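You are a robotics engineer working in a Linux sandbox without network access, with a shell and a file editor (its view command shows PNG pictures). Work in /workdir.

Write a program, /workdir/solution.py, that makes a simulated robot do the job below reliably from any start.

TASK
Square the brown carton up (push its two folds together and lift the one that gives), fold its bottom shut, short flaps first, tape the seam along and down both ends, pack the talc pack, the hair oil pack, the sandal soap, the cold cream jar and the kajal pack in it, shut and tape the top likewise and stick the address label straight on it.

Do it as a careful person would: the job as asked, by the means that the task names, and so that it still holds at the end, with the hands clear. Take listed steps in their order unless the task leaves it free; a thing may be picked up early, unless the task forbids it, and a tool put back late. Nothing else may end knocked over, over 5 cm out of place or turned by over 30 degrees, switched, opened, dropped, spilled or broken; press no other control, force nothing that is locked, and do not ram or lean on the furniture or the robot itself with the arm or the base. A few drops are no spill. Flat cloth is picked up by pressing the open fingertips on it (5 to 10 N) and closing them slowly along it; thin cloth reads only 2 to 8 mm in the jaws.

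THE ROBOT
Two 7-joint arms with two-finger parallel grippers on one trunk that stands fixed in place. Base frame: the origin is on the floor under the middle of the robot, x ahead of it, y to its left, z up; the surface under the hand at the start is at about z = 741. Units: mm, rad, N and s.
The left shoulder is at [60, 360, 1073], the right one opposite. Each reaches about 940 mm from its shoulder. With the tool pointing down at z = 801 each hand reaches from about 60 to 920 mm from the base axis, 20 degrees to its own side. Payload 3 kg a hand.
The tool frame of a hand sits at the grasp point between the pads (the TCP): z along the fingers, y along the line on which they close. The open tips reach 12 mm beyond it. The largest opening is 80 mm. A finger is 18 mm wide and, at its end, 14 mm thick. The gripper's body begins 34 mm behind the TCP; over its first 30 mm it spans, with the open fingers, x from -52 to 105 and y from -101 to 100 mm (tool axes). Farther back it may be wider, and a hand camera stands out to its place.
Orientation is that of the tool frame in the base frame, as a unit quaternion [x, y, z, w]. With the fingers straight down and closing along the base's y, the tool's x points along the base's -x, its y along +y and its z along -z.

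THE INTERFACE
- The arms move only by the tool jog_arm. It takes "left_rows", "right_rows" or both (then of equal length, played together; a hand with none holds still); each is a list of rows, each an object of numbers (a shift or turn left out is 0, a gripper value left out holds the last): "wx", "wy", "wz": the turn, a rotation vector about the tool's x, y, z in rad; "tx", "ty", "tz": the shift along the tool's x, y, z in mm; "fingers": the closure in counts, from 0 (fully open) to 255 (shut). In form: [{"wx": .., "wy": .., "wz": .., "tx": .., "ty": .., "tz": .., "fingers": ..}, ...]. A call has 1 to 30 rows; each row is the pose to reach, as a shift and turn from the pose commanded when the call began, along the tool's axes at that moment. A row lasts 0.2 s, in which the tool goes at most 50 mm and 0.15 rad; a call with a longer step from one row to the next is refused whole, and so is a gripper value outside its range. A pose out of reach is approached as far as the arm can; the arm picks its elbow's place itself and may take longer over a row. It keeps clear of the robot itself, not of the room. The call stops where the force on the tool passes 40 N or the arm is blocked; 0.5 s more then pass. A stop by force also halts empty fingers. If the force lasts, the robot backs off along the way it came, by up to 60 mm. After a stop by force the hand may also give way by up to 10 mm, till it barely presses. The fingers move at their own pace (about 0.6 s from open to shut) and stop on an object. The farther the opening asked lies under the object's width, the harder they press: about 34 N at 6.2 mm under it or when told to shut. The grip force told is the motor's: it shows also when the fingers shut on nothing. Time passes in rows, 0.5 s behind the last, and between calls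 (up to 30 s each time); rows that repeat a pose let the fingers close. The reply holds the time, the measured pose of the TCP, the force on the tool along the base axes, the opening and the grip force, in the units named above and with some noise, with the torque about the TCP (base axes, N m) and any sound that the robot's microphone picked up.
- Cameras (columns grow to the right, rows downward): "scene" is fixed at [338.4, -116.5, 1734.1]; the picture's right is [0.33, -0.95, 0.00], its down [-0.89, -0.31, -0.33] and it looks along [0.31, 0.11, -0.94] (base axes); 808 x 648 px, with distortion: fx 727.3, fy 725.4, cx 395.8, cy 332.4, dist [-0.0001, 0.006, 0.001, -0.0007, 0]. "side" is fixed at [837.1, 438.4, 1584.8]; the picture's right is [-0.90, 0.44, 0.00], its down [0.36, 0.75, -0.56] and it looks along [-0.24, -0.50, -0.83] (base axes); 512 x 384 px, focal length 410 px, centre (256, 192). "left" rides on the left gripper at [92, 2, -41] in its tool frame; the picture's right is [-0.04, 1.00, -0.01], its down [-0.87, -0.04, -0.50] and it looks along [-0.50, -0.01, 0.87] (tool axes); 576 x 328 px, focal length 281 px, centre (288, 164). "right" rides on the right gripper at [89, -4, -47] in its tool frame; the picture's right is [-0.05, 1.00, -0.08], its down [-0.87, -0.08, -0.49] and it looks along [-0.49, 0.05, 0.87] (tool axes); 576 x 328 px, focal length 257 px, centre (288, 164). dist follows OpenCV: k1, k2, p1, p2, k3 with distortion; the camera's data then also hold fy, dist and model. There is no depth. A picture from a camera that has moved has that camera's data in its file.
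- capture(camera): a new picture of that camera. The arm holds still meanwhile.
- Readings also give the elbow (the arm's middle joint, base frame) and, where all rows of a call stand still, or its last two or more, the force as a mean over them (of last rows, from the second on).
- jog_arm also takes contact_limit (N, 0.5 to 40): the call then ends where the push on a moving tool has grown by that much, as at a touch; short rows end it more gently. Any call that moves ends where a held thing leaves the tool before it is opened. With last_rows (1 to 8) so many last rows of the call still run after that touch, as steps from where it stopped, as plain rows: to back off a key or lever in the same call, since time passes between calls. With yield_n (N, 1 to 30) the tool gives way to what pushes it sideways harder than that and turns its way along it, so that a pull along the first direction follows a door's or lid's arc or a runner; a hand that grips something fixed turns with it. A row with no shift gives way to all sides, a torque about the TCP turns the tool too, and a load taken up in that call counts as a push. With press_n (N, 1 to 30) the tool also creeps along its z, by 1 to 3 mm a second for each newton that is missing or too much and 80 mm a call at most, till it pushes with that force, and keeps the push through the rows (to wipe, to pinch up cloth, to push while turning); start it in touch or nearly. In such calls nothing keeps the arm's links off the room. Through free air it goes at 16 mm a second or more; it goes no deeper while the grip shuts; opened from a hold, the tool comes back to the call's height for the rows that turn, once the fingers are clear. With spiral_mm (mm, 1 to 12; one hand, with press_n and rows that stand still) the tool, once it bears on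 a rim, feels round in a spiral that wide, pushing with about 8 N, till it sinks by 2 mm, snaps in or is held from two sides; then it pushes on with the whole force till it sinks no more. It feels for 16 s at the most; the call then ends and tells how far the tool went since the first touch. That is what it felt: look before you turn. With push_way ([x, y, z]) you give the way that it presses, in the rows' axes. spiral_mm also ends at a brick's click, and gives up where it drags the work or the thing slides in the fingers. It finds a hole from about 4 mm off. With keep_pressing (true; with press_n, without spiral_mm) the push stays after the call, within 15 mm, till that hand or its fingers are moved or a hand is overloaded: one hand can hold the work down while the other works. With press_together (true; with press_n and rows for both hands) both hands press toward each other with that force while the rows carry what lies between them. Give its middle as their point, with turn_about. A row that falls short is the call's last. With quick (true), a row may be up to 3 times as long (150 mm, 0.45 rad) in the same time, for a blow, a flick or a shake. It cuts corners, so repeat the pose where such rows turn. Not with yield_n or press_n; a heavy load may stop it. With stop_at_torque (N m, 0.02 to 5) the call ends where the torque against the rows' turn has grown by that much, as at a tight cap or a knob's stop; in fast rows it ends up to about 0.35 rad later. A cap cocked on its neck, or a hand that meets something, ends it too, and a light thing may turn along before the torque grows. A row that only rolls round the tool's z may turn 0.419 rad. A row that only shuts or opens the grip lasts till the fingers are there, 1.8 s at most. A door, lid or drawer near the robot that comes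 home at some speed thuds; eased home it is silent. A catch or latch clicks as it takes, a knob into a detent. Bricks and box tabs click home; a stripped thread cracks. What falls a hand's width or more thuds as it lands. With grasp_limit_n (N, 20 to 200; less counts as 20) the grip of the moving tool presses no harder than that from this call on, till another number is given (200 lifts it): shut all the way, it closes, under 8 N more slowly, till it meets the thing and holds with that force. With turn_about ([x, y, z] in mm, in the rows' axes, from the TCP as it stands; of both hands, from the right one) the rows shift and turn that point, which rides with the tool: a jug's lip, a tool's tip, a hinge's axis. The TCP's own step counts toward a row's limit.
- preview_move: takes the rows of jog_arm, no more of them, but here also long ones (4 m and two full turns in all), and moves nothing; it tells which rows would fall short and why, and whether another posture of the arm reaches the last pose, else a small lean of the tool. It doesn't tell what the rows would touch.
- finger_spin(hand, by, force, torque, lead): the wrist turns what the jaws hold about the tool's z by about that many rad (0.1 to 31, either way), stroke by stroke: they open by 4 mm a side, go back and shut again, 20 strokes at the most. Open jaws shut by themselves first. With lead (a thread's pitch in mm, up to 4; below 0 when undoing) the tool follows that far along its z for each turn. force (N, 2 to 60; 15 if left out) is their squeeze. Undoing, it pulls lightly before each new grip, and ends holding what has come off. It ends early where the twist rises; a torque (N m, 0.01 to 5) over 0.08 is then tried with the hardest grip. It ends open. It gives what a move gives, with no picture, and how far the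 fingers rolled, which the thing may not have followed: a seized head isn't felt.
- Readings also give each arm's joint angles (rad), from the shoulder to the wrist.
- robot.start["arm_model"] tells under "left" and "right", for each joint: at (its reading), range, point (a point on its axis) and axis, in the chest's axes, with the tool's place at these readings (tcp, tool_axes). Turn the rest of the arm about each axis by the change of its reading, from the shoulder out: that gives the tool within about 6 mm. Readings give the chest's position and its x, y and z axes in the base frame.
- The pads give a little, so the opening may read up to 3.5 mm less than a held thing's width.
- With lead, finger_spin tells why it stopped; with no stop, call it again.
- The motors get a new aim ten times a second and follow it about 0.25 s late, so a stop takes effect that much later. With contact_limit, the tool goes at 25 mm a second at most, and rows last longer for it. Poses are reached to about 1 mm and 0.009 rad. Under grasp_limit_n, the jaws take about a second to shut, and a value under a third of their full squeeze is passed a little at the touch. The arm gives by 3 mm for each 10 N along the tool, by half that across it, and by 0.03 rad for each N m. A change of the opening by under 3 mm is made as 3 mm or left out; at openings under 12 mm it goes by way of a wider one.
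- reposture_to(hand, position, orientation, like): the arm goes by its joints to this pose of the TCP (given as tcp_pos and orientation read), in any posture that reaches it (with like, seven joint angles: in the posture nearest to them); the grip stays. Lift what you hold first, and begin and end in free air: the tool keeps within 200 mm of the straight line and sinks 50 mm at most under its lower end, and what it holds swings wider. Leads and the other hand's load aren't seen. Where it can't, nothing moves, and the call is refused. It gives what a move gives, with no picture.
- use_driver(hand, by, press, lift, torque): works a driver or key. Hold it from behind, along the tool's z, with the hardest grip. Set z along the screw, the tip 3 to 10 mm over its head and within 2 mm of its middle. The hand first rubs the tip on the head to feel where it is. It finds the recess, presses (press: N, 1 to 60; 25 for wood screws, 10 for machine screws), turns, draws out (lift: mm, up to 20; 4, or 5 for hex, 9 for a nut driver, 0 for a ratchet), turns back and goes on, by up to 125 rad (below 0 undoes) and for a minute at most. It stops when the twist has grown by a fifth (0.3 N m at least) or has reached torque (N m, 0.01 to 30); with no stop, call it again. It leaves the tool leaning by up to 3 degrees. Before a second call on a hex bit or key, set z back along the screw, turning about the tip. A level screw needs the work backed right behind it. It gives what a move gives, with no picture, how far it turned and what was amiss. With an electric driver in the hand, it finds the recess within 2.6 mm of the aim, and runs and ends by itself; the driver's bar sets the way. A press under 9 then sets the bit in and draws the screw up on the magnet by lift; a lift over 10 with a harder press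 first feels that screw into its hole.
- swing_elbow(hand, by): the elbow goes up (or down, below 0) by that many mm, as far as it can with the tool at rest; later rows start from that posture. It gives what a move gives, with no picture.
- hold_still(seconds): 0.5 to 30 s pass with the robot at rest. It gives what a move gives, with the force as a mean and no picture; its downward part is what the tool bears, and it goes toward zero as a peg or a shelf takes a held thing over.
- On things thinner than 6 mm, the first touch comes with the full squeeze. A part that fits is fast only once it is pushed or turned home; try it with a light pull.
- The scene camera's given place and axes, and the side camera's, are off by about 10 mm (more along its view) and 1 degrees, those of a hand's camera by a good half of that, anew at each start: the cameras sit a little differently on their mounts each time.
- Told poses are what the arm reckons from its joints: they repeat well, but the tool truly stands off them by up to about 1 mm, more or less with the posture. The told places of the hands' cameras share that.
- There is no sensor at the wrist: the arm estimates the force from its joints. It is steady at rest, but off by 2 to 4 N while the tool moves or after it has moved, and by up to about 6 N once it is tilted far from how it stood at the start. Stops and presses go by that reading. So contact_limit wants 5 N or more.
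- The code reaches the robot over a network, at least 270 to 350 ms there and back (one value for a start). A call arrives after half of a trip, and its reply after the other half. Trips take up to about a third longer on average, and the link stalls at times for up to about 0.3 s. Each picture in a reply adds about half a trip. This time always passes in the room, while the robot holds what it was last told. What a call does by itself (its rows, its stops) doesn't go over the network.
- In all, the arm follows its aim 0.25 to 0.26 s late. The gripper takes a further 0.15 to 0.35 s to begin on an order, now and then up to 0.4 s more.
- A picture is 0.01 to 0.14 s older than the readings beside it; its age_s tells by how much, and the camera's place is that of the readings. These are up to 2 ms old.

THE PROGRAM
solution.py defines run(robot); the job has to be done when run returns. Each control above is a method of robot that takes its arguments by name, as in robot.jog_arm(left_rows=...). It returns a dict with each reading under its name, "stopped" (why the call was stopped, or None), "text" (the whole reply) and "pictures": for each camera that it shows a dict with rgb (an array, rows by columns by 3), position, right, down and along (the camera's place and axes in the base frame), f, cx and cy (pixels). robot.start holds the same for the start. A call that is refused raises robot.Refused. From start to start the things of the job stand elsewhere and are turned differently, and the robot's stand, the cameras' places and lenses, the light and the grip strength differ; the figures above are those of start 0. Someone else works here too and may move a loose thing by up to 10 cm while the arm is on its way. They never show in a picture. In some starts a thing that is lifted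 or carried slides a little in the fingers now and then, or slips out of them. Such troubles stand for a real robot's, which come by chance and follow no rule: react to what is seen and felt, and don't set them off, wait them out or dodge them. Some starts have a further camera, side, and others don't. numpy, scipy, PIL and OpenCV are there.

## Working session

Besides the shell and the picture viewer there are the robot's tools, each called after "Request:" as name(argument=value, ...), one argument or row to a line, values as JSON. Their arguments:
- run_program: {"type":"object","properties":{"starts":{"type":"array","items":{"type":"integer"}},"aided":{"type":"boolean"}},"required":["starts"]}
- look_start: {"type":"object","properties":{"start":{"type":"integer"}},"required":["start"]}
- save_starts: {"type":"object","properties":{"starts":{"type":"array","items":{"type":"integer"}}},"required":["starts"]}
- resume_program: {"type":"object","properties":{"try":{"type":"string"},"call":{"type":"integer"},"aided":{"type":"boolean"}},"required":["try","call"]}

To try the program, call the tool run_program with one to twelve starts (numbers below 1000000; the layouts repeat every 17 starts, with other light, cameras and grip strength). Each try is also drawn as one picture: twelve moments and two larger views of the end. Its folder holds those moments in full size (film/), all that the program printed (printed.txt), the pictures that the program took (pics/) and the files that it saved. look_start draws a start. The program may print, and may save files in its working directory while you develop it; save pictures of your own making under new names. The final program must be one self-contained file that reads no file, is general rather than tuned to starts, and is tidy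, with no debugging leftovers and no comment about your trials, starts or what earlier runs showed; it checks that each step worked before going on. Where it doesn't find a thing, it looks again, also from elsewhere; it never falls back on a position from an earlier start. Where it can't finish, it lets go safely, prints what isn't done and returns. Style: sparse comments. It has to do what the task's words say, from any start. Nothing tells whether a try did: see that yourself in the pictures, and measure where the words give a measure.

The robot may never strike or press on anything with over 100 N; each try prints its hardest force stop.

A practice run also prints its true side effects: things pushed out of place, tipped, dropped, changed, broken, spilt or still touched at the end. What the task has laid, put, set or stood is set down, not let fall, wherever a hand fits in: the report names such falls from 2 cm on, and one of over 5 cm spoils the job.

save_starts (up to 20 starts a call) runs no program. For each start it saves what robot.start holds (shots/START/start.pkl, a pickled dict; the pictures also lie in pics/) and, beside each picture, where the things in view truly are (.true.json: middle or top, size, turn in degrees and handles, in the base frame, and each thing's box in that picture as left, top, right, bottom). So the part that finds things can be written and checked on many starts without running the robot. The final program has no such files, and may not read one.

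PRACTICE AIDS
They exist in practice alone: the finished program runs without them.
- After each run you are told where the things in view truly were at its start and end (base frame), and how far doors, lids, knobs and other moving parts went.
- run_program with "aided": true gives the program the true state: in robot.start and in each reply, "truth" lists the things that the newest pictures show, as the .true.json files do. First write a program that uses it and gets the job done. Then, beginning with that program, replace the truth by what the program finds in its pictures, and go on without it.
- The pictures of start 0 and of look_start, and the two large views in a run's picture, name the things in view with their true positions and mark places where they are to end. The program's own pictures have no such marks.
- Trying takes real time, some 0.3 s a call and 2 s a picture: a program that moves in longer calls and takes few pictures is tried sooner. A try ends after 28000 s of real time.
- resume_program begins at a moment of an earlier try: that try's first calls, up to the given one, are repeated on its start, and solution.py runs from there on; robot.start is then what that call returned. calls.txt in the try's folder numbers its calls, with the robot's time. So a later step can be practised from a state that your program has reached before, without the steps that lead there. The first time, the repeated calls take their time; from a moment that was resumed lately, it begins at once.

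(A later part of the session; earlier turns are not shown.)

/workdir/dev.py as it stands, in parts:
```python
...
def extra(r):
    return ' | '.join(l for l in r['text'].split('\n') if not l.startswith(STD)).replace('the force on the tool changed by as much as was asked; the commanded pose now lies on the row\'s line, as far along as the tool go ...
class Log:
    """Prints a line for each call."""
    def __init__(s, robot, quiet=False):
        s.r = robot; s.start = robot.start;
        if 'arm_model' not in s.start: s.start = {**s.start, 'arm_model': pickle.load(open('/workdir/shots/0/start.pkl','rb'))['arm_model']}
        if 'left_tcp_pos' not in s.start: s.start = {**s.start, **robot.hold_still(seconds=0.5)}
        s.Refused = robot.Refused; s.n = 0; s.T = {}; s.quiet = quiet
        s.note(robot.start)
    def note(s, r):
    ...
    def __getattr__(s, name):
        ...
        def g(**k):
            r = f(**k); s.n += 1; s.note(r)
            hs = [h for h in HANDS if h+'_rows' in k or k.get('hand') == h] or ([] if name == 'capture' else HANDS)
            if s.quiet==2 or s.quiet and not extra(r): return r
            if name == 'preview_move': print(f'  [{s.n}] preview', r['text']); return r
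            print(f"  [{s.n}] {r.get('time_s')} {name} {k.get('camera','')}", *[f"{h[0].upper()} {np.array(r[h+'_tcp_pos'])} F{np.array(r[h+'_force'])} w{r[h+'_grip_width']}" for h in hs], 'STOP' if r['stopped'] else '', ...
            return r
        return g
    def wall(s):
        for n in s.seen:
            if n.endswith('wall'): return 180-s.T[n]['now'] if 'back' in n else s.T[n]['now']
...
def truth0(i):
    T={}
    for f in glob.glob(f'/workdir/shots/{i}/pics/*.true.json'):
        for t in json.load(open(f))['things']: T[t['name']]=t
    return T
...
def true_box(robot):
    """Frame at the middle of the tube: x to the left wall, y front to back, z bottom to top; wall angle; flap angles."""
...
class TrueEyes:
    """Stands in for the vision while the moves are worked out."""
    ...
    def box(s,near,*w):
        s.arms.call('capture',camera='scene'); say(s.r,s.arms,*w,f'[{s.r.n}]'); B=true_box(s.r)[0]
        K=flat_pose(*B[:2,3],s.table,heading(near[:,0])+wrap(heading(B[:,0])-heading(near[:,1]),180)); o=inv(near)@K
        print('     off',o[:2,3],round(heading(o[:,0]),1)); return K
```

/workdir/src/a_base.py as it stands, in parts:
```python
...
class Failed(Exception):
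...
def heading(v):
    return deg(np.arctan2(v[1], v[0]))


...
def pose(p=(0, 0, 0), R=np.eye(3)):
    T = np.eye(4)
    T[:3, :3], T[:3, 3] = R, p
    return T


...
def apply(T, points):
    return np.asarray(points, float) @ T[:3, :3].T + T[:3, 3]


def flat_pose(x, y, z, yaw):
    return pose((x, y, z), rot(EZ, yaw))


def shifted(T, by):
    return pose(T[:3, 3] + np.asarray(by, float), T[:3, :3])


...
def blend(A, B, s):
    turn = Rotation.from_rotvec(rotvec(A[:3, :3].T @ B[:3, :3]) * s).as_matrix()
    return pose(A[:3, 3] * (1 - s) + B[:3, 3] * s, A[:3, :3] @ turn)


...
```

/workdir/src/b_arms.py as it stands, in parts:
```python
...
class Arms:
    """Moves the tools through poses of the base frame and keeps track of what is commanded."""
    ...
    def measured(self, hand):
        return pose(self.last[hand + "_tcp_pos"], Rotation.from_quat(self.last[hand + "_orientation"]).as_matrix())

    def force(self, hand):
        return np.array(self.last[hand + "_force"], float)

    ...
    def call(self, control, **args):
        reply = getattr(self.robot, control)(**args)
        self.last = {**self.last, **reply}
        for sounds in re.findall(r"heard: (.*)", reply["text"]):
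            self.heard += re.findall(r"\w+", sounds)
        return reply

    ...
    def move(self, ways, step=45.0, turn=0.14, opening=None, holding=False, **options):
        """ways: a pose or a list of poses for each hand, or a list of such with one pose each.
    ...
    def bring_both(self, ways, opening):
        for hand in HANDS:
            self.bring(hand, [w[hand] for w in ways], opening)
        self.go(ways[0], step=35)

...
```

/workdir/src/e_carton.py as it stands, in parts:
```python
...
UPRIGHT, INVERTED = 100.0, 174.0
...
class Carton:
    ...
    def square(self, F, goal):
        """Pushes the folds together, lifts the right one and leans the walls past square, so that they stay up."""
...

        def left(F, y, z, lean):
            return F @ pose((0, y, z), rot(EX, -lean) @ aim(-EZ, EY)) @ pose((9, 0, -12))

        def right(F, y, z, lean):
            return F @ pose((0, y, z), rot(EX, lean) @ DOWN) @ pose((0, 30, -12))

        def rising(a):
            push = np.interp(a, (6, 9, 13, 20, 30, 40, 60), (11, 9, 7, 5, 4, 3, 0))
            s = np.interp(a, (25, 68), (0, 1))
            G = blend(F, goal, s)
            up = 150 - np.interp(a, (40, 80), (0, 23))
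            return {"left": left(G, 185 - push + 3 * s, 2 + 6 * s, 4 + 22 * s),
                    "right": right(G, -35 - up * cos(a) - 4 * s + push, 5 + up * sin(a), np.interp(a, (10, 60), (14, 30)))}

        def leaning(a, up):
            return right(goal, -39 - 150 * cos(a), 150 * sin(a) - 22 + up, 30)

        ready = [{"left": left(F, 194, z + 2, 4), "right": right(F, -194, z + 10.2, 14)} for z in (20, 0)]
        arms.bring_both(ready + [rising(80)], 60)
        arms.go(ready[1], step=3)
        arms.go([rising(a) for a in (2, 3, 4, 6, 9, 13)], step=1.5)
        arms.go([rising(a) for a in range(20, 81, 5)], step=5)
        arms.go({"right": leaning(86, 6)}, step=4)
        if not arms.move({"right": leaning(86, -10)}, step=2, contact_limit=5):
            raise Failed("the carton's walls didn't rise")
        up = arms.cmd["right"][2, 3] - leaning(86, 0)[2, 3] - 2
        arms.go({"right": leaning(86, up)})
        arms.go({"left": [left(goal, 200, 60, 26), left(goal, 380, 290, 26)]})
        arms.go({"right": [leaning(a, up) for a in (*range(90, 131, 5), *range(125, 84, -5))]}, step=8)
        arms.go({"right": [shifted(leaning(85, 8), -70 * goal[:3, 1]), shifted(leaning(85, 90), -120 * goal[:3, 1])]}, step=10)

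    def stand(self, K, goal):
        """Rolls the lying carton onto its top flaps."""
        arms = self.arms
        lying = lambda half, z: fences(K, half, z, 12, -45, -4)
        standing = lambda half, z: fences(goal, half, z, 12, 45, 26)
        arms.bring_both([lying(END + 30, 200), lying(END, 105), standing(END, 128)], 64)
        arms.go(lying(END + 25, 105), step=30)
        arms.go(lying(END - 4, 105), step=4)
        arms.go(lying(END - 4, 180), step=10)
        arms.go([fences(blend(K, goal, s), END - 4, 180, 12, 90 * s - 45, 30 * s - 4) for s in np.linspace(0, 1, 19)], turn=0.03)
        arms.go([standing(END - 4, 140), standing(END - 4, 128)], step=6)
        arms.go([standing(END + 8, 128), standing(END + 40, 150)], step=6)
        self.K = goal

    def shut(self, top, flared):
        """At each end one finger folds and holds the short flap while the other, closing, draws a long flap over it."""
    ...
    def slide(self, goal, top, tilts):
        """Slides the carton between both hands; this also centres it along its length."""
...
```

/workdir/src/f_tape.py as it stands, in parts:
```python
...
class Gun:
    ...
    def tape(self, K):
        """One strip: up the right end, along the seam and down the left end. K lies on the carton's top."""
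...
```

```bash
cd /workdir && cat runs/043_start13/printed.txt | tail -20; cat runs/042_start13/printed.txt | tail -20; cat runs/041_start13/calls.txt | tail -20; cat runs/041_start13/printed.txt | tail; ls runs/041_start13 runs/041_start13/film
```

```text
3.5 8 18N:2.0 23N:2.0 25N:2.0 30N:2.0 34N:5.0
3.5 6 19N:2.0 22N:2.0 28N:2.0 30N:2.0 35N:2.0
2 8 7N:2.0 11N:2.0 16N:3.3
5 8 6N:2.0 11N:2.0 15N:2.1 19N:2.1 23N:4.4
7 8 3N:2.0 4N:2.0 4N:2.0 5N:2.1 4N:2.1 4N:2.1
3.5 10 6N:2.0 3N:2.0 4N:2.0 5N:2.0 4N:2.0 5N:2.0
3.5 3 3N:2.0 4N:2.0 5N:2.0 5N:2.0 5N:2.0 8N:2.0
9 6 1N:2.0 0N:2.0 -0N:2.0 0N:2.0 0N:2.0 0N:2.0
[-2. 14.  2.] [  3. -17.   2.] 2.0 [-404.0, 765.0] [183.    1.7] [-183.6   36.8] 62.0
0 [ 0. 13.  2.] [  3. -15.   1.] 2.0 [-402.0, 746.0] [185.3   2. ] [-182.9    9.1] 62.0
3 [-3. 20.  5.] [  3. -19.   1.] 2.0 [-403.0, 747.0] [184.6   1.8] [-183.    10.7] 62.4
6 [-5. 26.  6.] [  4. -25.   1.] 2.0 [-404.0, 747.0] [183.6   2. ] [-183.2   11.5] 63.6
z 12 [-5. 25.  5.] [  4. -25.   1.] 2.0 [-404.0, 748.0] [183.6   2. ] [-183.    12.9] 63.6
z 14 [-4. 26.  5.] [  4. -26.   2.] 2.0 [-404.0, 750.0] [183.6   2. ] [-183.3   14.9] 63.6
z 16 [-4. 25.  5.] [  4. -26.   2.] 2.0 [-404.0, 751.0] [183.6   2. ] [-183.   17.] 63.6
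z 18 [-5. 26.  6.] [  4. -25.   1.] 2.0 [-404.0, 752.0] [183.5   2. ] [-183.3   18.7] 63.4
z 21 [-5. 26.  6.] [  4. -24.   2.] 2.0 [-404.0, 755.0] [183.5   2. ] [-183.1   22.6] 63.2
z 24 [-4. 25.  5.] [  4. -25.   2.] 2.0 [-403.0, 757.0] [183.4   2. ] [-183.    24.9] 63.2
20 39.6 s jog_arm
21 41.7 s jog_arm
22 45.6 s jog_arm
23 47.7 s jog_arm
24 48.1 s capture
25 49.5 s jog_arm
26 50.6 s jog_arm
27 53.5 s jog_arm
28 55.5 s jog_arm
29 57.4 s jog_arm
30 59.4 s jog_arm
31 59.8 s capture
32 63.8 s jog_arm
33 65.1 s jog_arm
34 67.1 s jog_arm
35 69.9 s jog_arm
36 72.2 s jog_arm
37 79.1 s jog_arm
38 81.2 s jog_arm
39 85.9 s jog_arm
gun [804.0, -709.0, 762.0] 63.0
gun [804.0, -709.0, 762.0] 63.0
flat [ 769.6 -262.4] 12
flat [ 705.2 -321.8] 4
flat [ 674.1 -329.4] 7
dragged 31
FAILED 39 a move was stopped: stopped in row 20 (left hand): the force on the tool passed its limit at 40 N (the readings are from after the stop); the commanded pose is now the measured one stopped in row 20 (left hand): the force on the tool passed its limit at 40 N (the readings are from after the stop); the commanded pose is now the measured one
runs/041_start13:
calls.txt
film
film.png
pics
printed.txt
solution.py

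runs/041_start13/film:
00_0s.png
01_5s.png
02_18s.png
03_25s.png
04_31s.png
05_37s.png
06_51s.png
07_57s.png
08_64s.png
09_70s.png
10_86s.png
11_86s.png
```

View /workdir/start0/pics/000_scene.png

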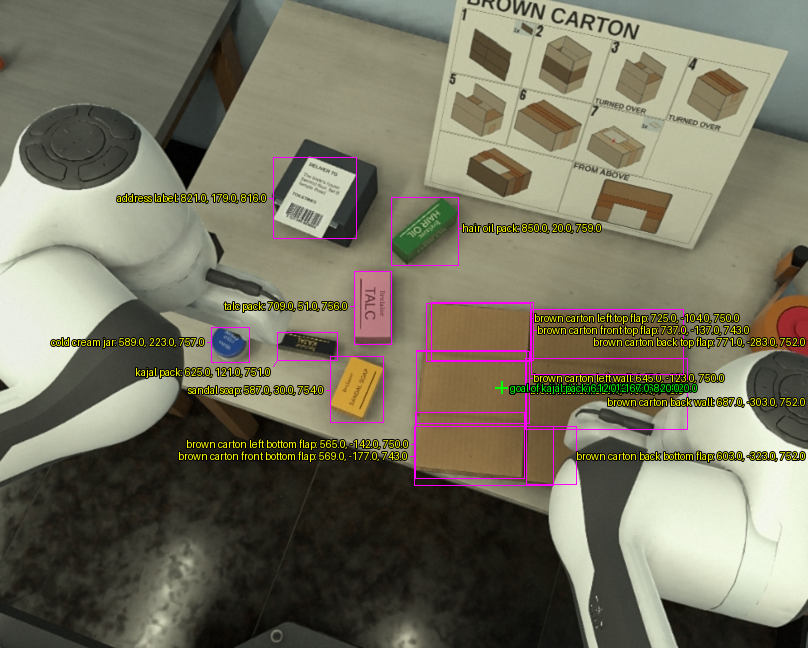

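```bash
cd /workdir && cat > solution.py <<'EOF'
import sys; sys.path.insert(0,'/workdir')
from dev import *
def run(robot):
    robot = Log(robot, 2); A = Arms(robot)
    F=flat_pose(674.1,-329.4,733,7)
    left=lambda y,z,lean=4: F @ pose((0, y, z), rot(EX, -lean) @ aim(-EZ, EY)) @ pose((9, 0, -12))
    right=lambda y,z,lean=14: F @ pose((0, y, z), rot(EX, lean) @ DOWN) @ pose((0, 30, -12))
    A.go({'left':left(197,5),'right':right(-197,5)},step=2)
    for h,f,y in (('left',left,197),('right',right,-197)):
        for k in range(2):
            f0=A.force(h)
            A.move({h:f(y,-6)},step=1,contact_limit=6)
            print(h,'touch',A.measured(h)[2,3]-f(y,0)[2,3],A.force(h)-f0)
            A.go({h:f(y,4)},step=2)
    for zl in (2.5,1,4):
      for zr in (5,6.5,7.5,8.5,9.5):
        A.go({'left':left(190,zl),'right':right(-190,zr)},step=2)
        o=[]
        for d,up in ((2,0),(3,2),(4,4),(5,4),(6,4),(8,4),(10,4),(12,4),(14,4)):
            if A.move({'left':left(185-d,zl),'right':right(-185+d,zr+up)},step=1.5): break
            o.append(f"{A.force('left')[1]:.0f}N:{robot.wall():.1f}")
            if robot.wall()>2.8 or A.force('left')[1]>31: break
        print(zl,zr,*o[-3:])
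        A.go({'left':left(183,zl),'right':right(-183,zr)},step=2)
        A.go({'left':left(190,zl),'right':right(-190,zr)},step=2)
EOF
python3 - <<'EOF'
import sys; sys.path.insert(0,'/workdir')
from dev import *
for i in range(17):
    T=truth0(i); print(i,T['brown carton'].get('size'),T['brown carton back wall'].get('size') if 'brown carton back wall' in T else '',T['brown carton left wall'].get('now'),T['brown carton']['foot_top_z'])
EOF
```

```text
0 [220.0, 96.0, 4.0] None 2.0 [741.0, 745.0]
1 [220.0, 96.0, 4.0] None 2.0 [730.0, 734.0]
2 [220.0, 96.0, 4.0] None 2.0 [730.0, 734.0]
3 [220.0, 96.0, 4.0] None 2.0 [747.0, 750.0]
4 [220.0, 96.0, 4.0] None 2.0 [735.0, 738.0]
5 [220.0, 96.0, 4.0] None 2.0 [735.0, 739.0]
6 [220.0, 96.0, 4.0] None 2.0 [748.0, 751.0]
7 [220.0, 96.0, 4.0] None 2.0 [735.0, 738.0]
8 [220.0, 96.0, 4.0] None 2.0 [748.0, 752.0]
9 [220.0, 96.0, 4.0] None 2.0 [745.0, 749.0]
10 [220.0, 96.0, 4.0] None 2.0 [742.0, 745.0]
11 [220.0, 96.0, 4.0] None 2.0 [734.0, 737.0]
12 [220.0, 96.0, 4.0] None 2.0 [744.0, 747.0]
13 [220.0, 96.0, 4.0] None 2.0 [733.0, 736.0]
14 [220.0, 96.0, 4.0] None 2.0 [732.0, 736.0]
15 [220.0, 96.0, 4.0] None 2.0 [747.0, 751.0]
16 [220.0, 96.0, 4.0] None 2.0 [739.0, 743.0]
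```

Request:
resume_program(
  try="041_start13",
  call=36,
  aided=true,
)

```text
start 13: the program ran to its end; ended at 282 s after 149 calls; force stops 0; side effects: the hand isn't clear of parcel; picture: runs/044_start13/film.png
truly, at the start (base frame, mm): brown carton middle [754.0, -189.0, 735.0], turned -78.0 degrees; talc pack middle [846.0, -1.0, 747.0], turned -8.0 degrees; brown carton inside top [713.0, -198.0, 811.0], turned -78.0 degrees; hair oil pack middle [584.0, 14.0, 750.0], turned 125.0 degrees; sandal soap middle [597.0, 115.0, 746.0], turned 62.0 degrees; cold cream jar middle [683.0, 210.0, 751.0], turned -65.0 degrees; kajal pack middle [746.0, -17.0, 742.0], turned -84.0 degrees; address label middle [827.0, 122.0, 808.0], turned -84.0 degrees; brown carton front bottom flap middle [670.0, -207.0, 735.0], turned to 0.0 degrees (shut 90.0, open 0.0); brown carton left bottom flap middle [666.0, -172.0, 741.0], turned to 0.0 degrees (shut 90.0, open 0.0); brown carton back bottom flap middle [701.0, -353.0, 744.0], turned to 0.0 degrees (shut 90.0, open 0.0); brown carton right bottom flap middle [712.0, -387.0, 737.0], turned to -0.0 degrees (shut 90.0, open 0.0); label feeder middle [853.0, 125.0, 770.0], turned -84.0 degrees; brown carton left wall middle [747.0, -155.0, 741.0], turned to 2.0 degrees (shut 90.0, open 0.0); brown carton back wall middle [785.0, -336.0, 744.0], turned to 178.0 degrees (shut 90.0, open 0.0); brown carton left top flap middle [828.0, -138.0, 741.0], turned to 0.0 degrees (shut 90.0, open 0.0)
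truly, at the end (base frame, mm): brown carton middle [667.0, -253.0, 735.0], turned -83.0 degrees; talc pack middle [846.0, -1.0, 747.0], turned -8.0 degrees; brown carton inside top [626.0, -258.0, 811.0], turned -83.0 degrees; hair oil pack middle [584.0, 14.0, 750.0], turned 125.0 degrees; sandal soap middle [597.0, 115.0, 746.0], turned 62.0 degrees; cold cream jar middle [683.0, 210.0, 751.0], turned -65.0 degrees; kajal pack middle [746.0, -17.0, 742.0], turned -84.0 degrees; address label middle [827.0, 122.0, 808.0], turned -84.0 degrees; brown carton left wall middle [663.0, -219.0, 741.0], turned to 2.0 degrees (shut 90.0, open 0.0); brown carton back wall middle [686.0, -402.0, 744.0], turned to 178.0 degrees (shut 90.0, open 0.0); brown carton left bottom flap middle [581.0, -229.0, 741.0], turned to 0.3 degrees (shut 90.0, open 0.0); brown carton back bottom flap middle [600.0, -413.0, 744.0], turned to 0.4 degrees (shut 90.0, open 0.0); brown carton left top flap middle [745.0, -208.0, 741.0], turned to 0.0 degrees (shut 90.0, open 0.0); brown carton back top flap middle [771.0, -392.0, 744.0], turned to 0.0 degrees (shut 90.0, open 0.0); brown carton front bottom flap middle [582.0, -264.0, 735.0], turned to 0.1 degrees (shut 90.0, open 0.0); brown carton front top flap middle [753.0, -243.0, 735.0], turned to 0.0 degrees (shut 90.0, open 0.0)
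truly, parts that move: brown carton front bottom flap turns from 90 (shut) to 0 (open) degrees: 0 at the start, 0 to 0.1 on the way, 0.1 at the end; brown carton left bottom flap turns from 90 (shut) to 0 (open) degrees: 0 at the start, 0 to 0.4 on the way, 0.3 at the end; brown carton back bottom flap turns from 90 (shut) to 0 (open) degrees: 0 at the start, 0 to 0.4 on the way, 0.4 at the end; brown carton right bottom flap turns from 90 (shut) to 0 (open) degrees: -0 at the start, -0 to -0 on the way, -0 at the end; brown carton left wall turns from 90 (shut) to 0 (open) degrees: 2 at the start, 2 to 4.4 on the way, 2 at the end; brown carton back wall turns from 90 (shut) to 0 (open) degrees: 178 at the start, 175.6 to 178 on the way, 178 at the end; brown carton left top flap turns from 90 (shut) to 0 (open) degrees: 0 at the start, 0 to 0 on the way, 0 at the end; brown carton front top flap turns from 90 (shut) to 0 (open) degrees: 0 at the start, 0 to 0 on the way, 0 at the end
left touch 2.057039660579221 [-0.2  1.2 -0.3]
left touch 2.057039660579221 [0.1 0.7 0. ]
right touch 3.9987944166979332 [-0.7  0.7  0.3]
right touch 3.8987944166979105 [ 1.1  0.1 -0.5]
2.5 5 20N:2.0 23N:2.0 25N:2.0
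2.5 6.5 17N:2.0 19N:2.0 24N:4.4
2.5 7.5 9N:2.0 10N:2.1 12N:3.1
2.5 8.5 7N:2.0 8N:2.0 10N:3.7
2.5 9.5 9N:2.0 11N:2.0 12N:3.7
1 5 21N:2.0 25N:2.0 29N:2.0
1 6.5 15N:2.0 18N:2.0 20N:4.3
1 7.5 8N:2.0 10N:2.0 13N:3.7
1 8.5 9N:2.0 10N:2.1 11N:3.7
1 9.5 9N:2.0 12N:2.1 17N:3.9
4 5 18N:2.0 22N:2.0 24N:2.0
4 6.5 11N:2.0 12N:2.0 16N:4.3
4 7.5 8N:2.0 9N:2.0 12N:3.9
4 8.5 7N:2.0 9N:2.0 11N:4.0
4 9.5 10N:2.0 11N:2.0 15N:4.0
```

```bash
cd /workdir
python3 - <<'EOF'
import re
p='/workdir/src/e_carton.py'; s=open(p).read()
a=s.index('        def rising(a):'); b=s.index('        arms.go({"right": leaning(86, 6)}, step=4)')
s=s[:a]+'''        def rising(a):
            push, s = np.interp(a, (25, 35, 45, 60), (8, 4, 3, 0)), np.interp(a, (25, 68), (0, 1))
            G, up = blend(F, goal, s), 150 - np.interp(a, (40, 80), (0, 23))
            return {"left": left(G, 185 - push + 3 * s, floor["left"] + 1 + 5 * s, 4 + 22 * s),
                    "right": right(G, -35 - up * cos(a) - 4 * s + push, floor["right"] + level + up * sin(a),
                                   np.interp(a, (20, 60), (14, 30)))}

        def leaning(a, up):
            return right(goal, -39 - 150 * cos(a), 150 * sin(a) - 22 + up, 30)

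        def beside(z):
            return {"left": left(F, 196, z, 4), "right": right(F, -196, z + 2, 14)}

        floor, level = dict.fromkeys(HANDS, 0.0), 0.0
        arms.bring_both([beside(24), rising(80)], 60)
        arms.go(beside(10), step=5)
        for hand in HANDS:
            if not arms.move({hand: beside(-8)[hand]}, step=1, contact_limit=6):
                raise Failed("the table isn't felt beside the carton")
            floor[hand] = arms.cmd[hand][2, 3] - beside(0)[hand][2, 3] + 2 * (hand == "right")
            arms.go({hand: shifted(arms.cmd[hand], 2 * EZ)})
        for level in (-0.9, -2.0, 0.2, -3.0):
            arms.go(rising(2), step=2)
            pushed = np.linalg.norm(arms.force("left") - arms.force("right")) / 2
            stopped = arms.move([rising(a) for a in (4, 8, 13, 19, 25)], step=2)
            print("   square", floor, level, pushed, np.linalg.norm(arms.force("left") - arms.force("right")) / 2)
            if not stopped and 6 < np.linalg.norm(arms.force("left") - arms.force("right")) / 2 < pushed + 5:
                break
            arms.go([rising(2), beside(floor["left"] + 1)], step=3)
        else:
            raise Failed("neither fold of the carton gives")
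        arms.go([rising(a) for a in range(30, 81, 5)], step=5)
'''+s[b:]
open(p,'w').write(s)
EOF
cat > solution.py <<'EOF'
import sys; sys.path.insert(0,'/workdir')
from dev import *
def run(robot):
    robot = Log(robot, 2); A = Arms(robot); E=TrueEyes(A); E.table=733; C=Carton(A,E); G=Gun(A,E)
    W=flat_pose(665,-290,E.table,8)
    try:
        G.G=flat_pose(W[0,3]+50,W[1,3]-410,E.table+29,5)
        F=flat_pose(674.1,-329.4,733,7)
        goal=W@pose((0,-120,0))
        C.square(F,goal)
        K=E.box(goal@pose((0,105,0)),'squared')
        C.stand(K,W); C.K=E.box(W,'stands')
        C.shut(INVERTED,False); C.K=E.box(C.K,'shut')
        C.slide(W@flat_pose(0,0,0,26),INVERTED,55); E.box(C.K,'slid')
        G.tape(C.K@pose((0,0,INVERTED))); E.box(C.K,'taped')
    except Failed as e: print('FAILED',robot.n,e,extra(A.last))
EOF
```

```text
(no output)
```

Request:
resume_program(
  try="041_start13",
  call=31,
  aided=true,
)

```text
start 13: the program ran to its end; ended at 266 s after 70 calls; force stops 0; side effects: none; picture: runs/045_start13/film.png
truly, at the start (base frame, mm): brown carton middle [754.0, -189.0, 735.0], turned -78.0 degrees; talc pack middle [846.0, -1.0, 747.0], turned -8.0 degrees; brown carton inside top [713.0, -198.0, 811.0], turned -78.0 degrees; hair oil pack middle [584.0, 14.0, 750.0], turned 125.0 degrees; sandal soap middle [597.0, 115.0, 746.0], turned 62.0 degrees; cold cream jar middle [683.0, 210.0, 751.0], turned -65.0 degrees; kajal pack middle [746.0, -17.0, 742.0], turned -84.0 degrees; address label middle [827.0, 122.0, 808.0], turned -84.0 degrees; brown carton front bottom flap middle [670.0, -207.0, 735.0], turned to 0.0 degrees (shut 90.0, open 0.0); brown carton left bottom flap middle [666.0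, -172.0, 741.0], turned to 0.0 degrees (shut 90.0, open 0.0); brown carton back bottom flap middle [701.0, -353.0, 744.0], turned to 0.0 degrees (shut 90.0, open 0.0); brown carton right bottom flap middle [712.0, -387.0, 737.0], turned to -0.0 degrees (shut 90.0, open 0.0); label feeder middle [853.0, 125.0, 770.0], turned -84.0 degrees; brown carton left wall middle [747.0, -155.0, 741.0], turned to 2.0 degrees (shut 90.0, open 0.0); brown carton back wall middle [785.0, -336.0, 744.0], turned to 178.0 degrees (shut 90.0, open 0.0); brown carton left top flap middle [828.0, -138.0, 741.0], turned to 0.0 degrees (shut 90.0, open 0.0)
truly, at the end (base frame, mm): brown carton middle [667.0, -227.0, 735.0], turned -85.0 degrees; talc pack middle [846.0, -1.0, 747.0], turned -8.0 degrees; brown carton inside top [625.0, -231.0, 811.0], turned -85.0 degrees; hair oil pack middle [584.0, 14.0, 750.0], turned 125.0 degrees; sandal soap middle [597.0, 115.0, 746.0], turned 62.0 degrees; cold cream jar middle [683.0, 210.0, 751.0], turned -65.0 degrees; kajal pack middle [746.0, -17.0, 742.0], turned -84.0 degrees; address label middle [827.0, 122.0, 808.0], turned -84.0 degrees; brown carton back top flap middle [766.0, -362.0, 781.0], turned to 0.0 degrees (shut 90.0, open 0.0); brown carton back wall middle [680.0, -370.0, 781.0], turned to 163.7 degrees (shut 90.0, open 0.0); brown carton left bottom flap middle [581.0, -196.0, 759.0], turned to 0.3 degrees (shut 90.0, open 0.0); brown carton left wall middle [663.0, -189.0, 760.0], turned to 16.3 degrees (shut 90.0, open 0.0); brown carton front bottom flap middle [581.0, -235.0, 735.0], turned to 0.2 degrees (shut 90.0, open 0.0); brown carton back bottom flap middle [595.0, -378.0, 780.0], turned to 0.5 degrees (shut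 90.0, open 0.0); brown carton left top flap middle [745.0, -181.0, 760.0], turned to -0.0 degrees (shut 90.0, open 0.0); brown carton front top flap middle [753.0, -219.0, 735.0], turned to 0.1 degrees (shut 90.0, open 0.0)
truly, parts that move: brown carton front bottom flap turns from 90 (shut) to 0 (open) degrees: 0 at the start, 0 to 0.3 on the way, 0.2 at the end; brown carton left bottom flap turns from 90 (shut) to 0 (open) degrees: 0 at the start, 0 to 0.4 on the way, 0.3 at the end; brown carton back bottom flap turns from 90 (shut) to 0 (open) degrees: 0 at the start, 0 to 0.5 on the way, 0.5 at the end; brown carton right bottom flap turns from 90 (shut) to 0 (open) degrees: -0 at the start, -0 to -0 on the way, -0 at the end; brown carton left wall turns from 90 (shut) to 0 (open) degrees: 2 at the start, 2 to 81.3 on the way, 16.3 at the end; brown carton back wall turns from 90 (shut) to 0 (open) degrees: 178 at the start, 98.7 to 178 on the way, 163.7 at the end; brown carton left top flap turns from 90 (shut) to 0 (open) degrees: 0 at the start, 0 to 0 on the way, -0 at the end; brown carton front top flap turns from 90 (shut) to 0 (open) degrees: 0 at the start, 0 to 0.1 on the way, 0.1 at the end
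   square {'left': np.float64(2.2570396605792666), 'right': np.float64(3.9987944166979332)} -0.9 15.618018440250351 14.665435554391149
squared [21] L [ 0.9  0.6 -0.6] R [ 1.8 -1.   0.9] a=30 [ 669 -321  774] yaw98 xz-0 zz-0 
     off [ -0.2 -16.2] 0.0
stands [34] L [-2.1 -1.2  1.2] R [-0.9 -3.7  4.3] a=16 [ 674 -299  758] yaw95 xz0 zz0 
     off [ 7.3 -9.7] -2.6
shut [59] L [-1.8  1.1  2.1] R [ 0.4 -3.3  3.8] a=16 [ 674 -299  758] yaw95 xz0 zz0 
     off [0. 0.] -0.0
FAILED 70 a move was stopped: out of reach left hand out of reach, approached as far as the arm can: row 3 (row 3: joint 7 at its end (1 is at the shoulder); short by 5.0 mm and 0.0 rad)
```

View /workdir/runs/045_start13/film.png

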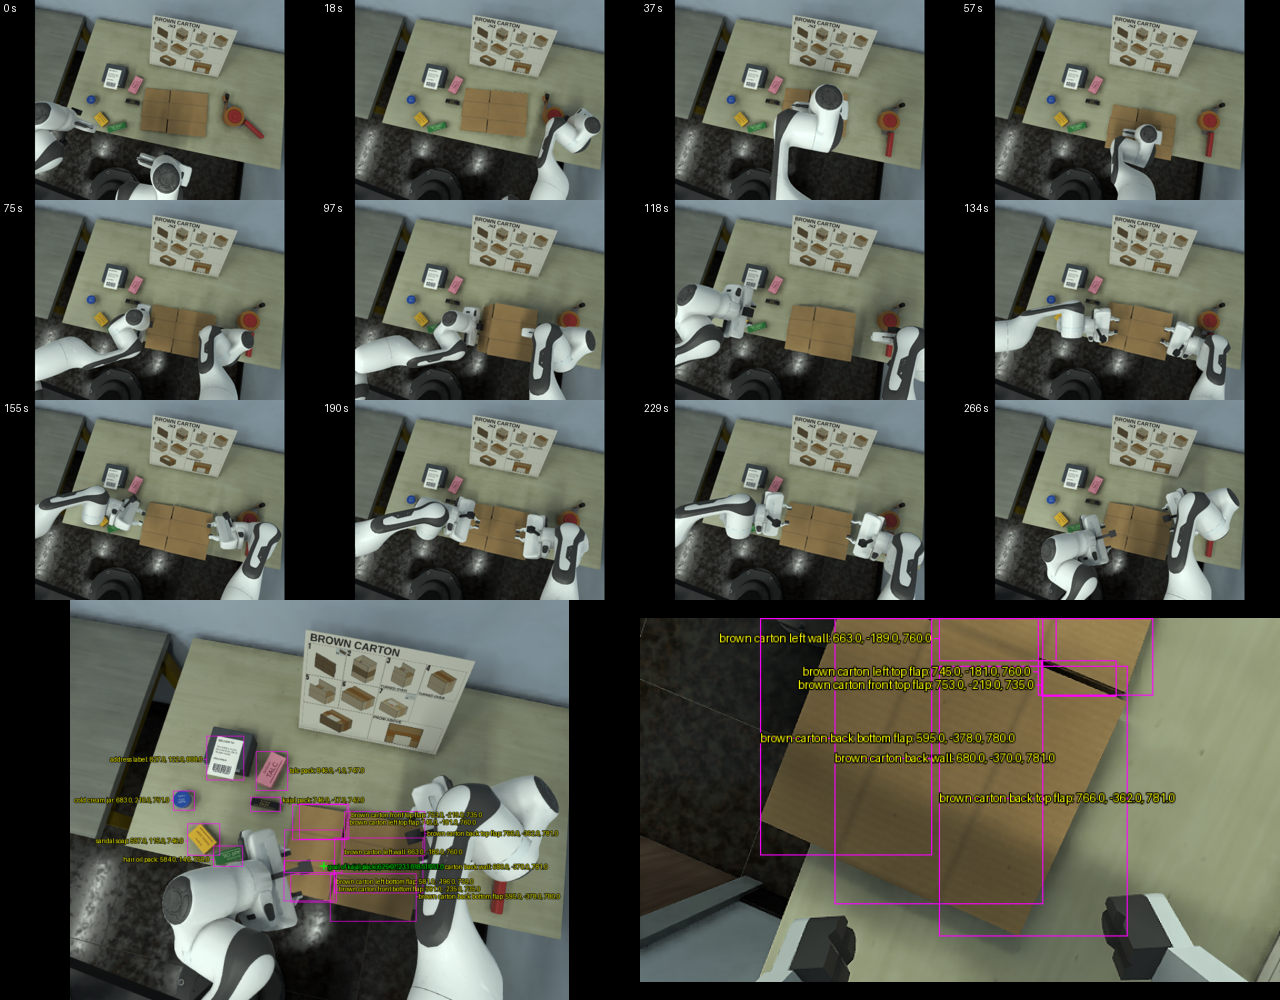

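```bash
cd /workdir && sed -n 30,56p runs/045_start13/calls.txt; cat runs/020_start13/solution.py
```

```text
30 59.4 s jog_arm
31 59.8 s capture
32 63.8 s jog_arm
33 65.1 s jog_arm
34 66.8 s jog_arm
35 69.5 s jog_arm
36 71.0 s jog_arm
37 74.4 s jog_arm
38 75.5 s jog_arm
39 78.9 s jog_arm
40 79.9 s jog_arm
41 82.8 s jog_arm
42 89.7 s jog_arm
43 91.1 s jog_arm
44 97.4 s jog_arm
45 99.1 s jog_arm
46 100.6 s jog_arm
47 101.7 s jog_arm
48 104.5 s jog_arm
49 111.3 s jog_arm
50 113.4 s jog_arm
51 117.8 s jog_arm
52 118.3 s capture
53 119.6 s jog_arm
54 124.3 s jog_arm
55 125.6 s jog_arm
56 128.3 s jog_arm
import sys; sys.path.insert(0,'/workdir')
from dev import *
def run(robot):
    robot = Log(robot, True); A = Arms(robot)
    zt=733
    t = robot.T.setdefault('brown carton',dict(centre=[682,-239,735],yaw=-85,tilt=0))
    W = flat_pose(*t['centre'][:2], zt, t['yaw']+90)
    def rep(*a): print(*a,A.force('left'),A.force('right'),robot.wall(),robot.T['brown carton']['centre'],robot.T['brown carton']['yaw'],robot.T['brown carton']['tilt'])
    L = lambda y,z,l: W@pose((0,y,z),rot(EX,-l) @ aim(-EZ, EY))@pose((9,0,-12))
    R = lambda a,dz,dy=0: W@pose((0,-114-150*np.cos(rad(a))+52+dy,8+150*np.sin(rad(a))+dz),rot(EX,30)@DOWN)@pose((0,-30,-12))
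    A.move({'left':L(113,10,24),'right':[shifted(A.cmd['right'],(0,0,60)),R(48,60,-20),R(48,8,-20)]},opening=60)
    for a in (48,60,70,80,85):
        A.move({'right':R(a,8,14/np.tan(rad(a)))},step=8); rep(a)
    A.call('capture',camera='side')
    assert robot.wall()>70
    A.move({'right':R(85,-10)},contact_limit=5); dz=A.cmd['right'][2,3]-R(85,0)[2,3]; rep('touch',dz)
    A.move({'right':R(85,dz-2)}); rep('press')
    A.move({'left':L(135,30,24)}); A.move({'left':L(250,250,24)}); rep('left off')
    for a in (90,100,110,120,130,140,130,120,110,100,90,80,70):
        A.move({'right':R(a,dz-2)},step=8); rep(a)
    A.move({'right':R(70,8)},step=8); rep('up')
    for a in (60,50,40):
        A.move({'right':R(a,8)},step=8); rep(a)
    A.call('capture',camera='side')
```

```bash
cd /workdir && python3 - <<'EOF'
p='/workdir/dev.py'; s=open(p).read()
s=s.replace("""            if s.quiet==2 or""","""            if s.trace and name!='capture' and s.trace[0]<=s.n<=s.trace[1]: s.line(r)
            if s.quiet==2 or""")
s=s.replace("s.quiet = quiet\n","s.quiet = quiet; s.trace=None; s.frame=np.eye(4)\n")
s=s.replace("""    def wall(s):""","""    def line(s, r):
        B,a,fl=true_box(s); Fi=inv(s.frame); f=lambda v:' '.join(f'{x:.0f}' for x in v)
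        o=[f'[{s.n}]']+[f"{h[0].upper()} {f(apply(Fi,r[h+'_tcp_pos']))} F {f(Fi[:3,:3]@r[h+'_force'])} |" for h in HANDS]+[f'a={a:.0f}']
        if B is not None: B=Fi@B; o+=[f(B[:3,3]),f'yaw{heading(B[:3,0]):.0f} xz{deg(np.arcsin(B[2,0])):.0f} zz{deg(np.arcsin(np.clip(B[2,2],-1,1))):.0f}']
        print(*o,' '.join(f'{k}{v}' for k,v in sorted(fl.items()) if abs(v)>1),'STOP' if r['stopped'] else '',*re.findall(r"heard: (.*)", r["text"]),flush=True)
    def wall(s):""")
open(p,'w').write(s)
EOF
cat > solution.py <<'EOF'
import sys; sys.path.insert(0,'/workdir')
from dev import *
def run(robot):
    robot = Log(robot, 2); A = Arms(robot); E=TrueEyes(A); E.table=733; C=Carton(A,E); G=Gun(A,E)
    W=flat_pose(665,-290,E.table,8)
    try:
        A.call('capture',camera='side')
        F=flat_pose(674.1,-329.4,733,7)
        goal=W@pose((0,-120,0)); robot.frame=goal; robot.trace=(11,40)
        C.square(F,goal)
    except Failed as e: print('FAILED',robot.n,e,extra(A.last))
EOF
grep -v "^ " runs/020_start13/printed.txt | head -16
```

```text
48 [-1.2 -1.   0. ] [ 0.3 -1.9  2.6] 48.5 [682.0, -238.0, 735.0] -85.0 0
60 [-0.9 -0.6  0.1] [-0.7 -2.8  2.4] 58.2 [682.0, -237.0, 735.0] -85.0 0
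70 [-1.  -0.4 -0.2] [ 1.5 -2.9  1.5] 68.6 [682.0, -238.0, 735.0] -85.0 0
80 [-2.1  2.8  0.5] [ 2.1 -5.7  1. ] 79.1 [682.0, -240.0, 735.0] -85.0 0
85 [-1.6  5.9  1. ] [-0.2 -6.8  1.7] 90.7 [684.0, -254.0, 735.0] -85.0 0
touch 0.1784904408248167 [-1.7  2.   0.2] [ 0.2 -3.7  2.5] 89.4 [684.0, -252.0, 735.0] -85.0 0
press [-1.1  2.6  0. ] [-0.1 -4.4  5.6] 89.7 [683.0, -252.0, 735.0] -85.0 0
left off [-0.8  1.4 -1.7] [-1.2 -3.   5.6] 89.9 [683.0, -250.0, 735.0] -85.0 0
90 [-0.3  1.3 -0.6] [ 1.2 -2.7  4. ] 92.7 [682.0, -244.0, 735.0] -85.0 0
100 [-0.2  1.2 -0.7] [ 0.1 -3.2  4.5] 102.2 [681.0, -238.0, 735.0] -85.0 0
110 [-0.2  1.4 -0.8] [-1.4 -2.7  4.5] 111.5 [681.0, -230.0, 735.0] -85.0 0
120 [-0.5  1.4 -0.8] [ 0.3 -2.3  3.2] 121.0 [681.0, -224.0, 735.0] -85.0 0
130 [-0.2  1.3 -0.5] [ 0.8 -1.6  4. ] 132.0 [680.0, -219.0, 735.0] -85.0 0
140 [-0.9 -0.4 -0.4] [-0.9 -4.9 24.6] 135.0 [682.0, -203.0, 735.0] -85.0 0
130 [-0.6 -0.3 -0.6] [-0.2 -1.7  1.9] 130.8 [680.0, -209.0, 735.0] -85.0 0
120 [-1.  -0.4 -0.7] [-0.5 -1.2  2.7] 120.8 [680.0, -210.0, 735.0] -85.0 0
```

Request:
resume_program(
  try="041_start13",
  call=31,
  aided=true,
)

```text
start 13: the program ran to its end; ended at 119 s after 21 calls; force stops 0; side effects: none; picture: runs/046_start13/film.png
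truly, at the start (base frame, mm): brown carton middle [754.0, -189.0, 735.0], turned -78.0 degrees; talc pack middle [846.0, -1.0, 747.0], turned -8.0 degrees; brown carton inside top [713.0, -198.0, 811.0], turned -78.0 degrees; hair oil pack middle [584.0, 14.0, 750.0], turned 125.0 degrees; sandal soap middle [597.0, 115.0, 746.0], turned 62.0 degrees; cold cream jar middle [683.0, 210.0, 751.0], turned -65.0 degrees; kajal pack middle [746.0, -17.0, 742.0], turned -84.0 degrees; address label middle [827.0, 122.0, 808.0], turned -84.0 degrees; brown carton front bottom flap middle [670.0, -207.0, 735.0], turned to 0.0 degrees (shut 90.0, open 0.0); brown carton left bottom flap middle [666.0, -172.0, 741.0], turned to 0.0 degrees (shut 90.0, open 0.0); brown carton back bottom flap middle [701.0, -353.0, 744.0], turned to 0.0 degrees (shut 90.0, open 0.0); brown carton right bottom flap middle [712.0, -387.0, 737.0], turned to -0.0 degrees (shut 90.0, open 0.0); label feeder middle [853.0, 125.0, 770.0], turned -84.0 degrees; brown carton left wall middle [747.0, -155.0, 741.0], turned to 2.0 degrees (shut 90.0, open 0.0); brown carton back wall middle [785.0, -336.0, 744.0], turned to 178.0 degrees (shut 90.0, open 0.0); brown carton left top flap middle [828.0, -138.0, 741.0], turned to 0.0 degrees (shut 90.0, open 0.0)
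truly, at the end (base frame, mm): brown carton middle [661.0, -257.0, 735.0], turned -82.0 degrees; talc pack middle [846.0, -1.0, 747.0], turned -8.0 degrees; brown carton inside top [619.0, -262.0, 811.0], turned -82.0 degrees; hair oil pack middle [584.0, 14.0, 750.0], turned 125.0 degrees; sandal soap middle [597.0, 115.0, 746.0], turned 62.0 degrees; cold cream jar middle [683.0, 210.0, 751.0], turned -65.0 degrees; kajal pack middle [746.0, -17.0, 742.0], turned -84.0 degrees; address label middle [827.0, 122.0, 808.0], turned -84.0 degrees; brown carton back wall middle [678.0, -385.0, 814.0], turned to 149.8 degrees (shut 90.0, open 0.0); brown carton right wall middle [684.0, -431.0, 773.0], turned to 30.2 degrees (shut 90.0, open 0.0); brown carton back top flap middle [764.0, -374.0, 814.0], turned to 0.1 degrees (shut 90.0, open 0.0); brown carton right top flap middle [766.0, -420.0, 773.0], turned to -0.0 degrees (shut 90.0, open 0.0); brown carton back bottom flap middle [593.0, -397.0, 814.0], turned to 0.5 degrees (shut 90.0, open 0.0); brown carton right bottom flap middle [603.0, -442.0, 773.0], turned to -0.0 degrees (shut 90.0, open 0.0); red tape gun middle [806.0, -679.0, 762.0], turned 4.0 degrees; brown carton left wall middle [655.0, -211.0, 776.0], turned to 30.2 degrees (shut 90.0, open 0.0)
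truly, parts that move: brown carton front bottom flap turns from 90 (shut) to 0 (open) degrees: 0 at the start, 0 to 0.2 on the way, 0.1 at the end; brown carton left bottom flap turns from 90 (shut) to 0 (open) degrees: 0 at the start, 0 to 0.3 on the way, 0.3 at the end; brown carton back bottom flap turns from 90 (shut) to 0 (open) degrees: 0 at the start, 0 to 0.5 on the way, 0.5 at the end; brown carton right bottom flap turns from 90 (shut) to 0 (open) degrees: -0 at the start, -0 to -0 on the way, -0 at the end; brown carton left wall turns from 90 (shut) to 0 (open) degrees: 2 at the start, 2 to 81.4 on the way, 30.2 at the end; brown carton back wall turns from 90 (shut) to 0 (open) degrees: 178 at the start, 98.6 to 178 on the way, 149.8 at the end; brown carton left top flap turns from 90 (shut) to 0 (open) degrees: 0 at the start, 0 to 0 on the way, 0 at the end; brown carton back top flap turns from 90 (shut) to 0 (open) degrees: 0 at the start, 0 to 0.1 on the way, 0.1 at the end
[11] L 8 272 13 F -0 15 1 | R 0 -79 28 F 1 -15 1 | a=2 4 78 7 yaw89 xz-0 zz0  
[12] L 8 272 13 F 1 14 1 | R 1 -67 84 F 1 -14 4 | a=24 5 84 34 yaw89 xz0 zz-0  
[13] L 8 272 13 F 1 14 0 | R 1 -65 90 F 1 -13 6 | a=26 5 85 37 yaw89 xz-0 zz0  
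   square {'left': np.float64(2.157039660579244), 'right': np.float64(3.9987944166979332)} -0.9 14.833829579714067 13.566410726496525
[14] L 2 208 16 F 1 21 1 | R 1 -52 170 F -4 -15 32 | a=73 3 61 78 yaw90 xz2 zz-0  
[15] L 2 208 16 F -0 22 1 | R 1 -39 174 F -0 -14 29 | a=78 3 67 81 yaw90 xz2 zz-0  
[16] L 3 208 16 F -2 3 3 | R 2 -41 175 F 0 -5 5 | a=78 3 66 81 yaw90 xz2 zz-0  STOP
[17] L 3 209 15 F -1 8 2 | R 1 -33 177 F 3 -10 11 | a=81 3 70 81 yaw90 xz2 zz0  
[18] L 3 401 295 F -0 0 -1 | R -0 -28 171 F 1 -3 3 | a=36 0 93 47 yaw90 xz0 zz-0  
[19] L 3 401 295 F -1 1 -0 | R -0 8 170 F 0 -1 3 | a=30 0 89 41 yaw90 xz0 zz-0  
[20] L 3 401 295 F -1 0 0 | R -0 -31 172 F 1 -2 3 | a=30 0 89 41 yaw90 xz0 zz-0  
[21] L 3 401 295 F -1 0 0 | R -1 -152 241 F -2 -2 2 | a=30 0 89 41 yaw90 xz-0 zz-0
```

```bash
cd /workdir
python3 - <<'EOF'
p='/workdir/src/e_carton.py'; s=open(p).read()
a=s.index('        def left(F, y, z, lean):'); b=s.index('    def stand(self')
s=s[:a]+'''        def left(F, y, z, lean):
            return F @ pose((0, y, z), rot(EX, -lean) @ aim(-EZ, EY)) @ pose((9, 0, -12))

        def right(F, y, z):
            return F @ pose((0, y, z), rot(EX, 14) @ DOWN) @ pose((0, 30, -12))

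        def rising(a, radius=None):
            s = np.interp(a, (25, 68), (0, 1))
            G, radius = blend(F, goal, s), radius or np.interp(a, (25, 45, 100, 120), (142, 146, 146, 150))
            return {"left": left(G, np.interp(a, (25, 45, 68), (177, 182, 186)), floor["left"] + 1 + 5 * s, 4 + 21 * s),
                    "right": right(G, -35 - radius * cos(a), floor["right"] + level + radius * sin(a))}

        def beside(z):
            return {"left": left(F, 196, z, 4), "right": right(F, -196, z + 2)}

        def squeeze():
            return (arms.force("left") - arms.force("right")) @ F[:3, 1] / 2

        floor, level = dict.fromkeys(HANDS, 0.0), 0.0
        arms.bring_both([beside(24), rising(90)], 60)
        arms.go(beside(10), step=5)
        for hand in HANDS:
            if not arms.move({hand: beside(-8)[hand]}, step=1, contact_limit=6):
                raise Failed("the table isn't felt beside the carton")
            floor[hand] = arms.cmd[hand][2, 3] - beside(0)[hand][2, 3] + 2 * (hand == "right")
            arms.go({hand: shifted(arms.cmd[hand], 2 * EZ)})
        for level in (-0.7, -1.8, 0.4, -2.8):
            arms.go(rising(2), step=2)
            pushed = squeeze()
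            if not arms.move([rising(a) for a in (4, 8, 13, 19, 25)], step=2.2) and 6 < squeeze() < pushed + 5:
                break
            arms.go([rising(2), beside(floor["left"] + 1)], step=3)
        else:
            raise Failed("neither fold of the carton gives")
        arms.go([rising(a) for a in range(30, 61, 5)], step=6)
        arms.go([rising(a) for a in range(65, 76, 5)], step=6)
        arms.go([rising(a) for a in range(80, 91, 5)], step=6)
        arms.go({"left": [left(goal, 215, 50, 25), left(goal, 380, 290, 25)]})
        arms.go({"right": [rising(a)["right"] for a in range(95, 111, 5)]}, step=8)
        arms.go({"right": [rising(a)["right"] for a in range(115, 131, 5)]}, step=8)
        arms.go({"right": [rising(a, 150)["right"] for a in range(125, 84, -5)]}, step=8)
        arms.go({"right": [rising(72, 152)["right"], rising(68, 200)["right"]]}, step=8)

'''+s[b:]
open(p,'w').write(s)
EOF
cat > solution.py <<'EOF'
import sys; sys.path.insert(0,'/workdir')
from dev import *
def run(robot):
    robot = Log(robot, 2); A = Arms(robot); E=TrueEyes(A); E.table=733; C=Carton(A,E); G=Gun(A,E)
    W=flat_pose(665,-290,E.table,8)
    try:
        A.call('capture',camera='side')
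        F=flat_pose(674.1,-329.4,733,7)
        goal=W@pose((0,-120,0)); robot.frame=goal; robot.trace=(12,32)
        C.square(F,goal)
        assert robot.wall()>65
        K=goal@pose((0,50,0)); robot.frame=W
        C.stand(K,W); C.K=E.box(W,'stands')
        assert robot.wall()>85
        C.shut(INVERTED,False); C.K=E.box(C.K,'shut')
    except Failed as e: print('FAILED',robot.n,e,extra(A.last))
EOF
```

```text
(no output)
```

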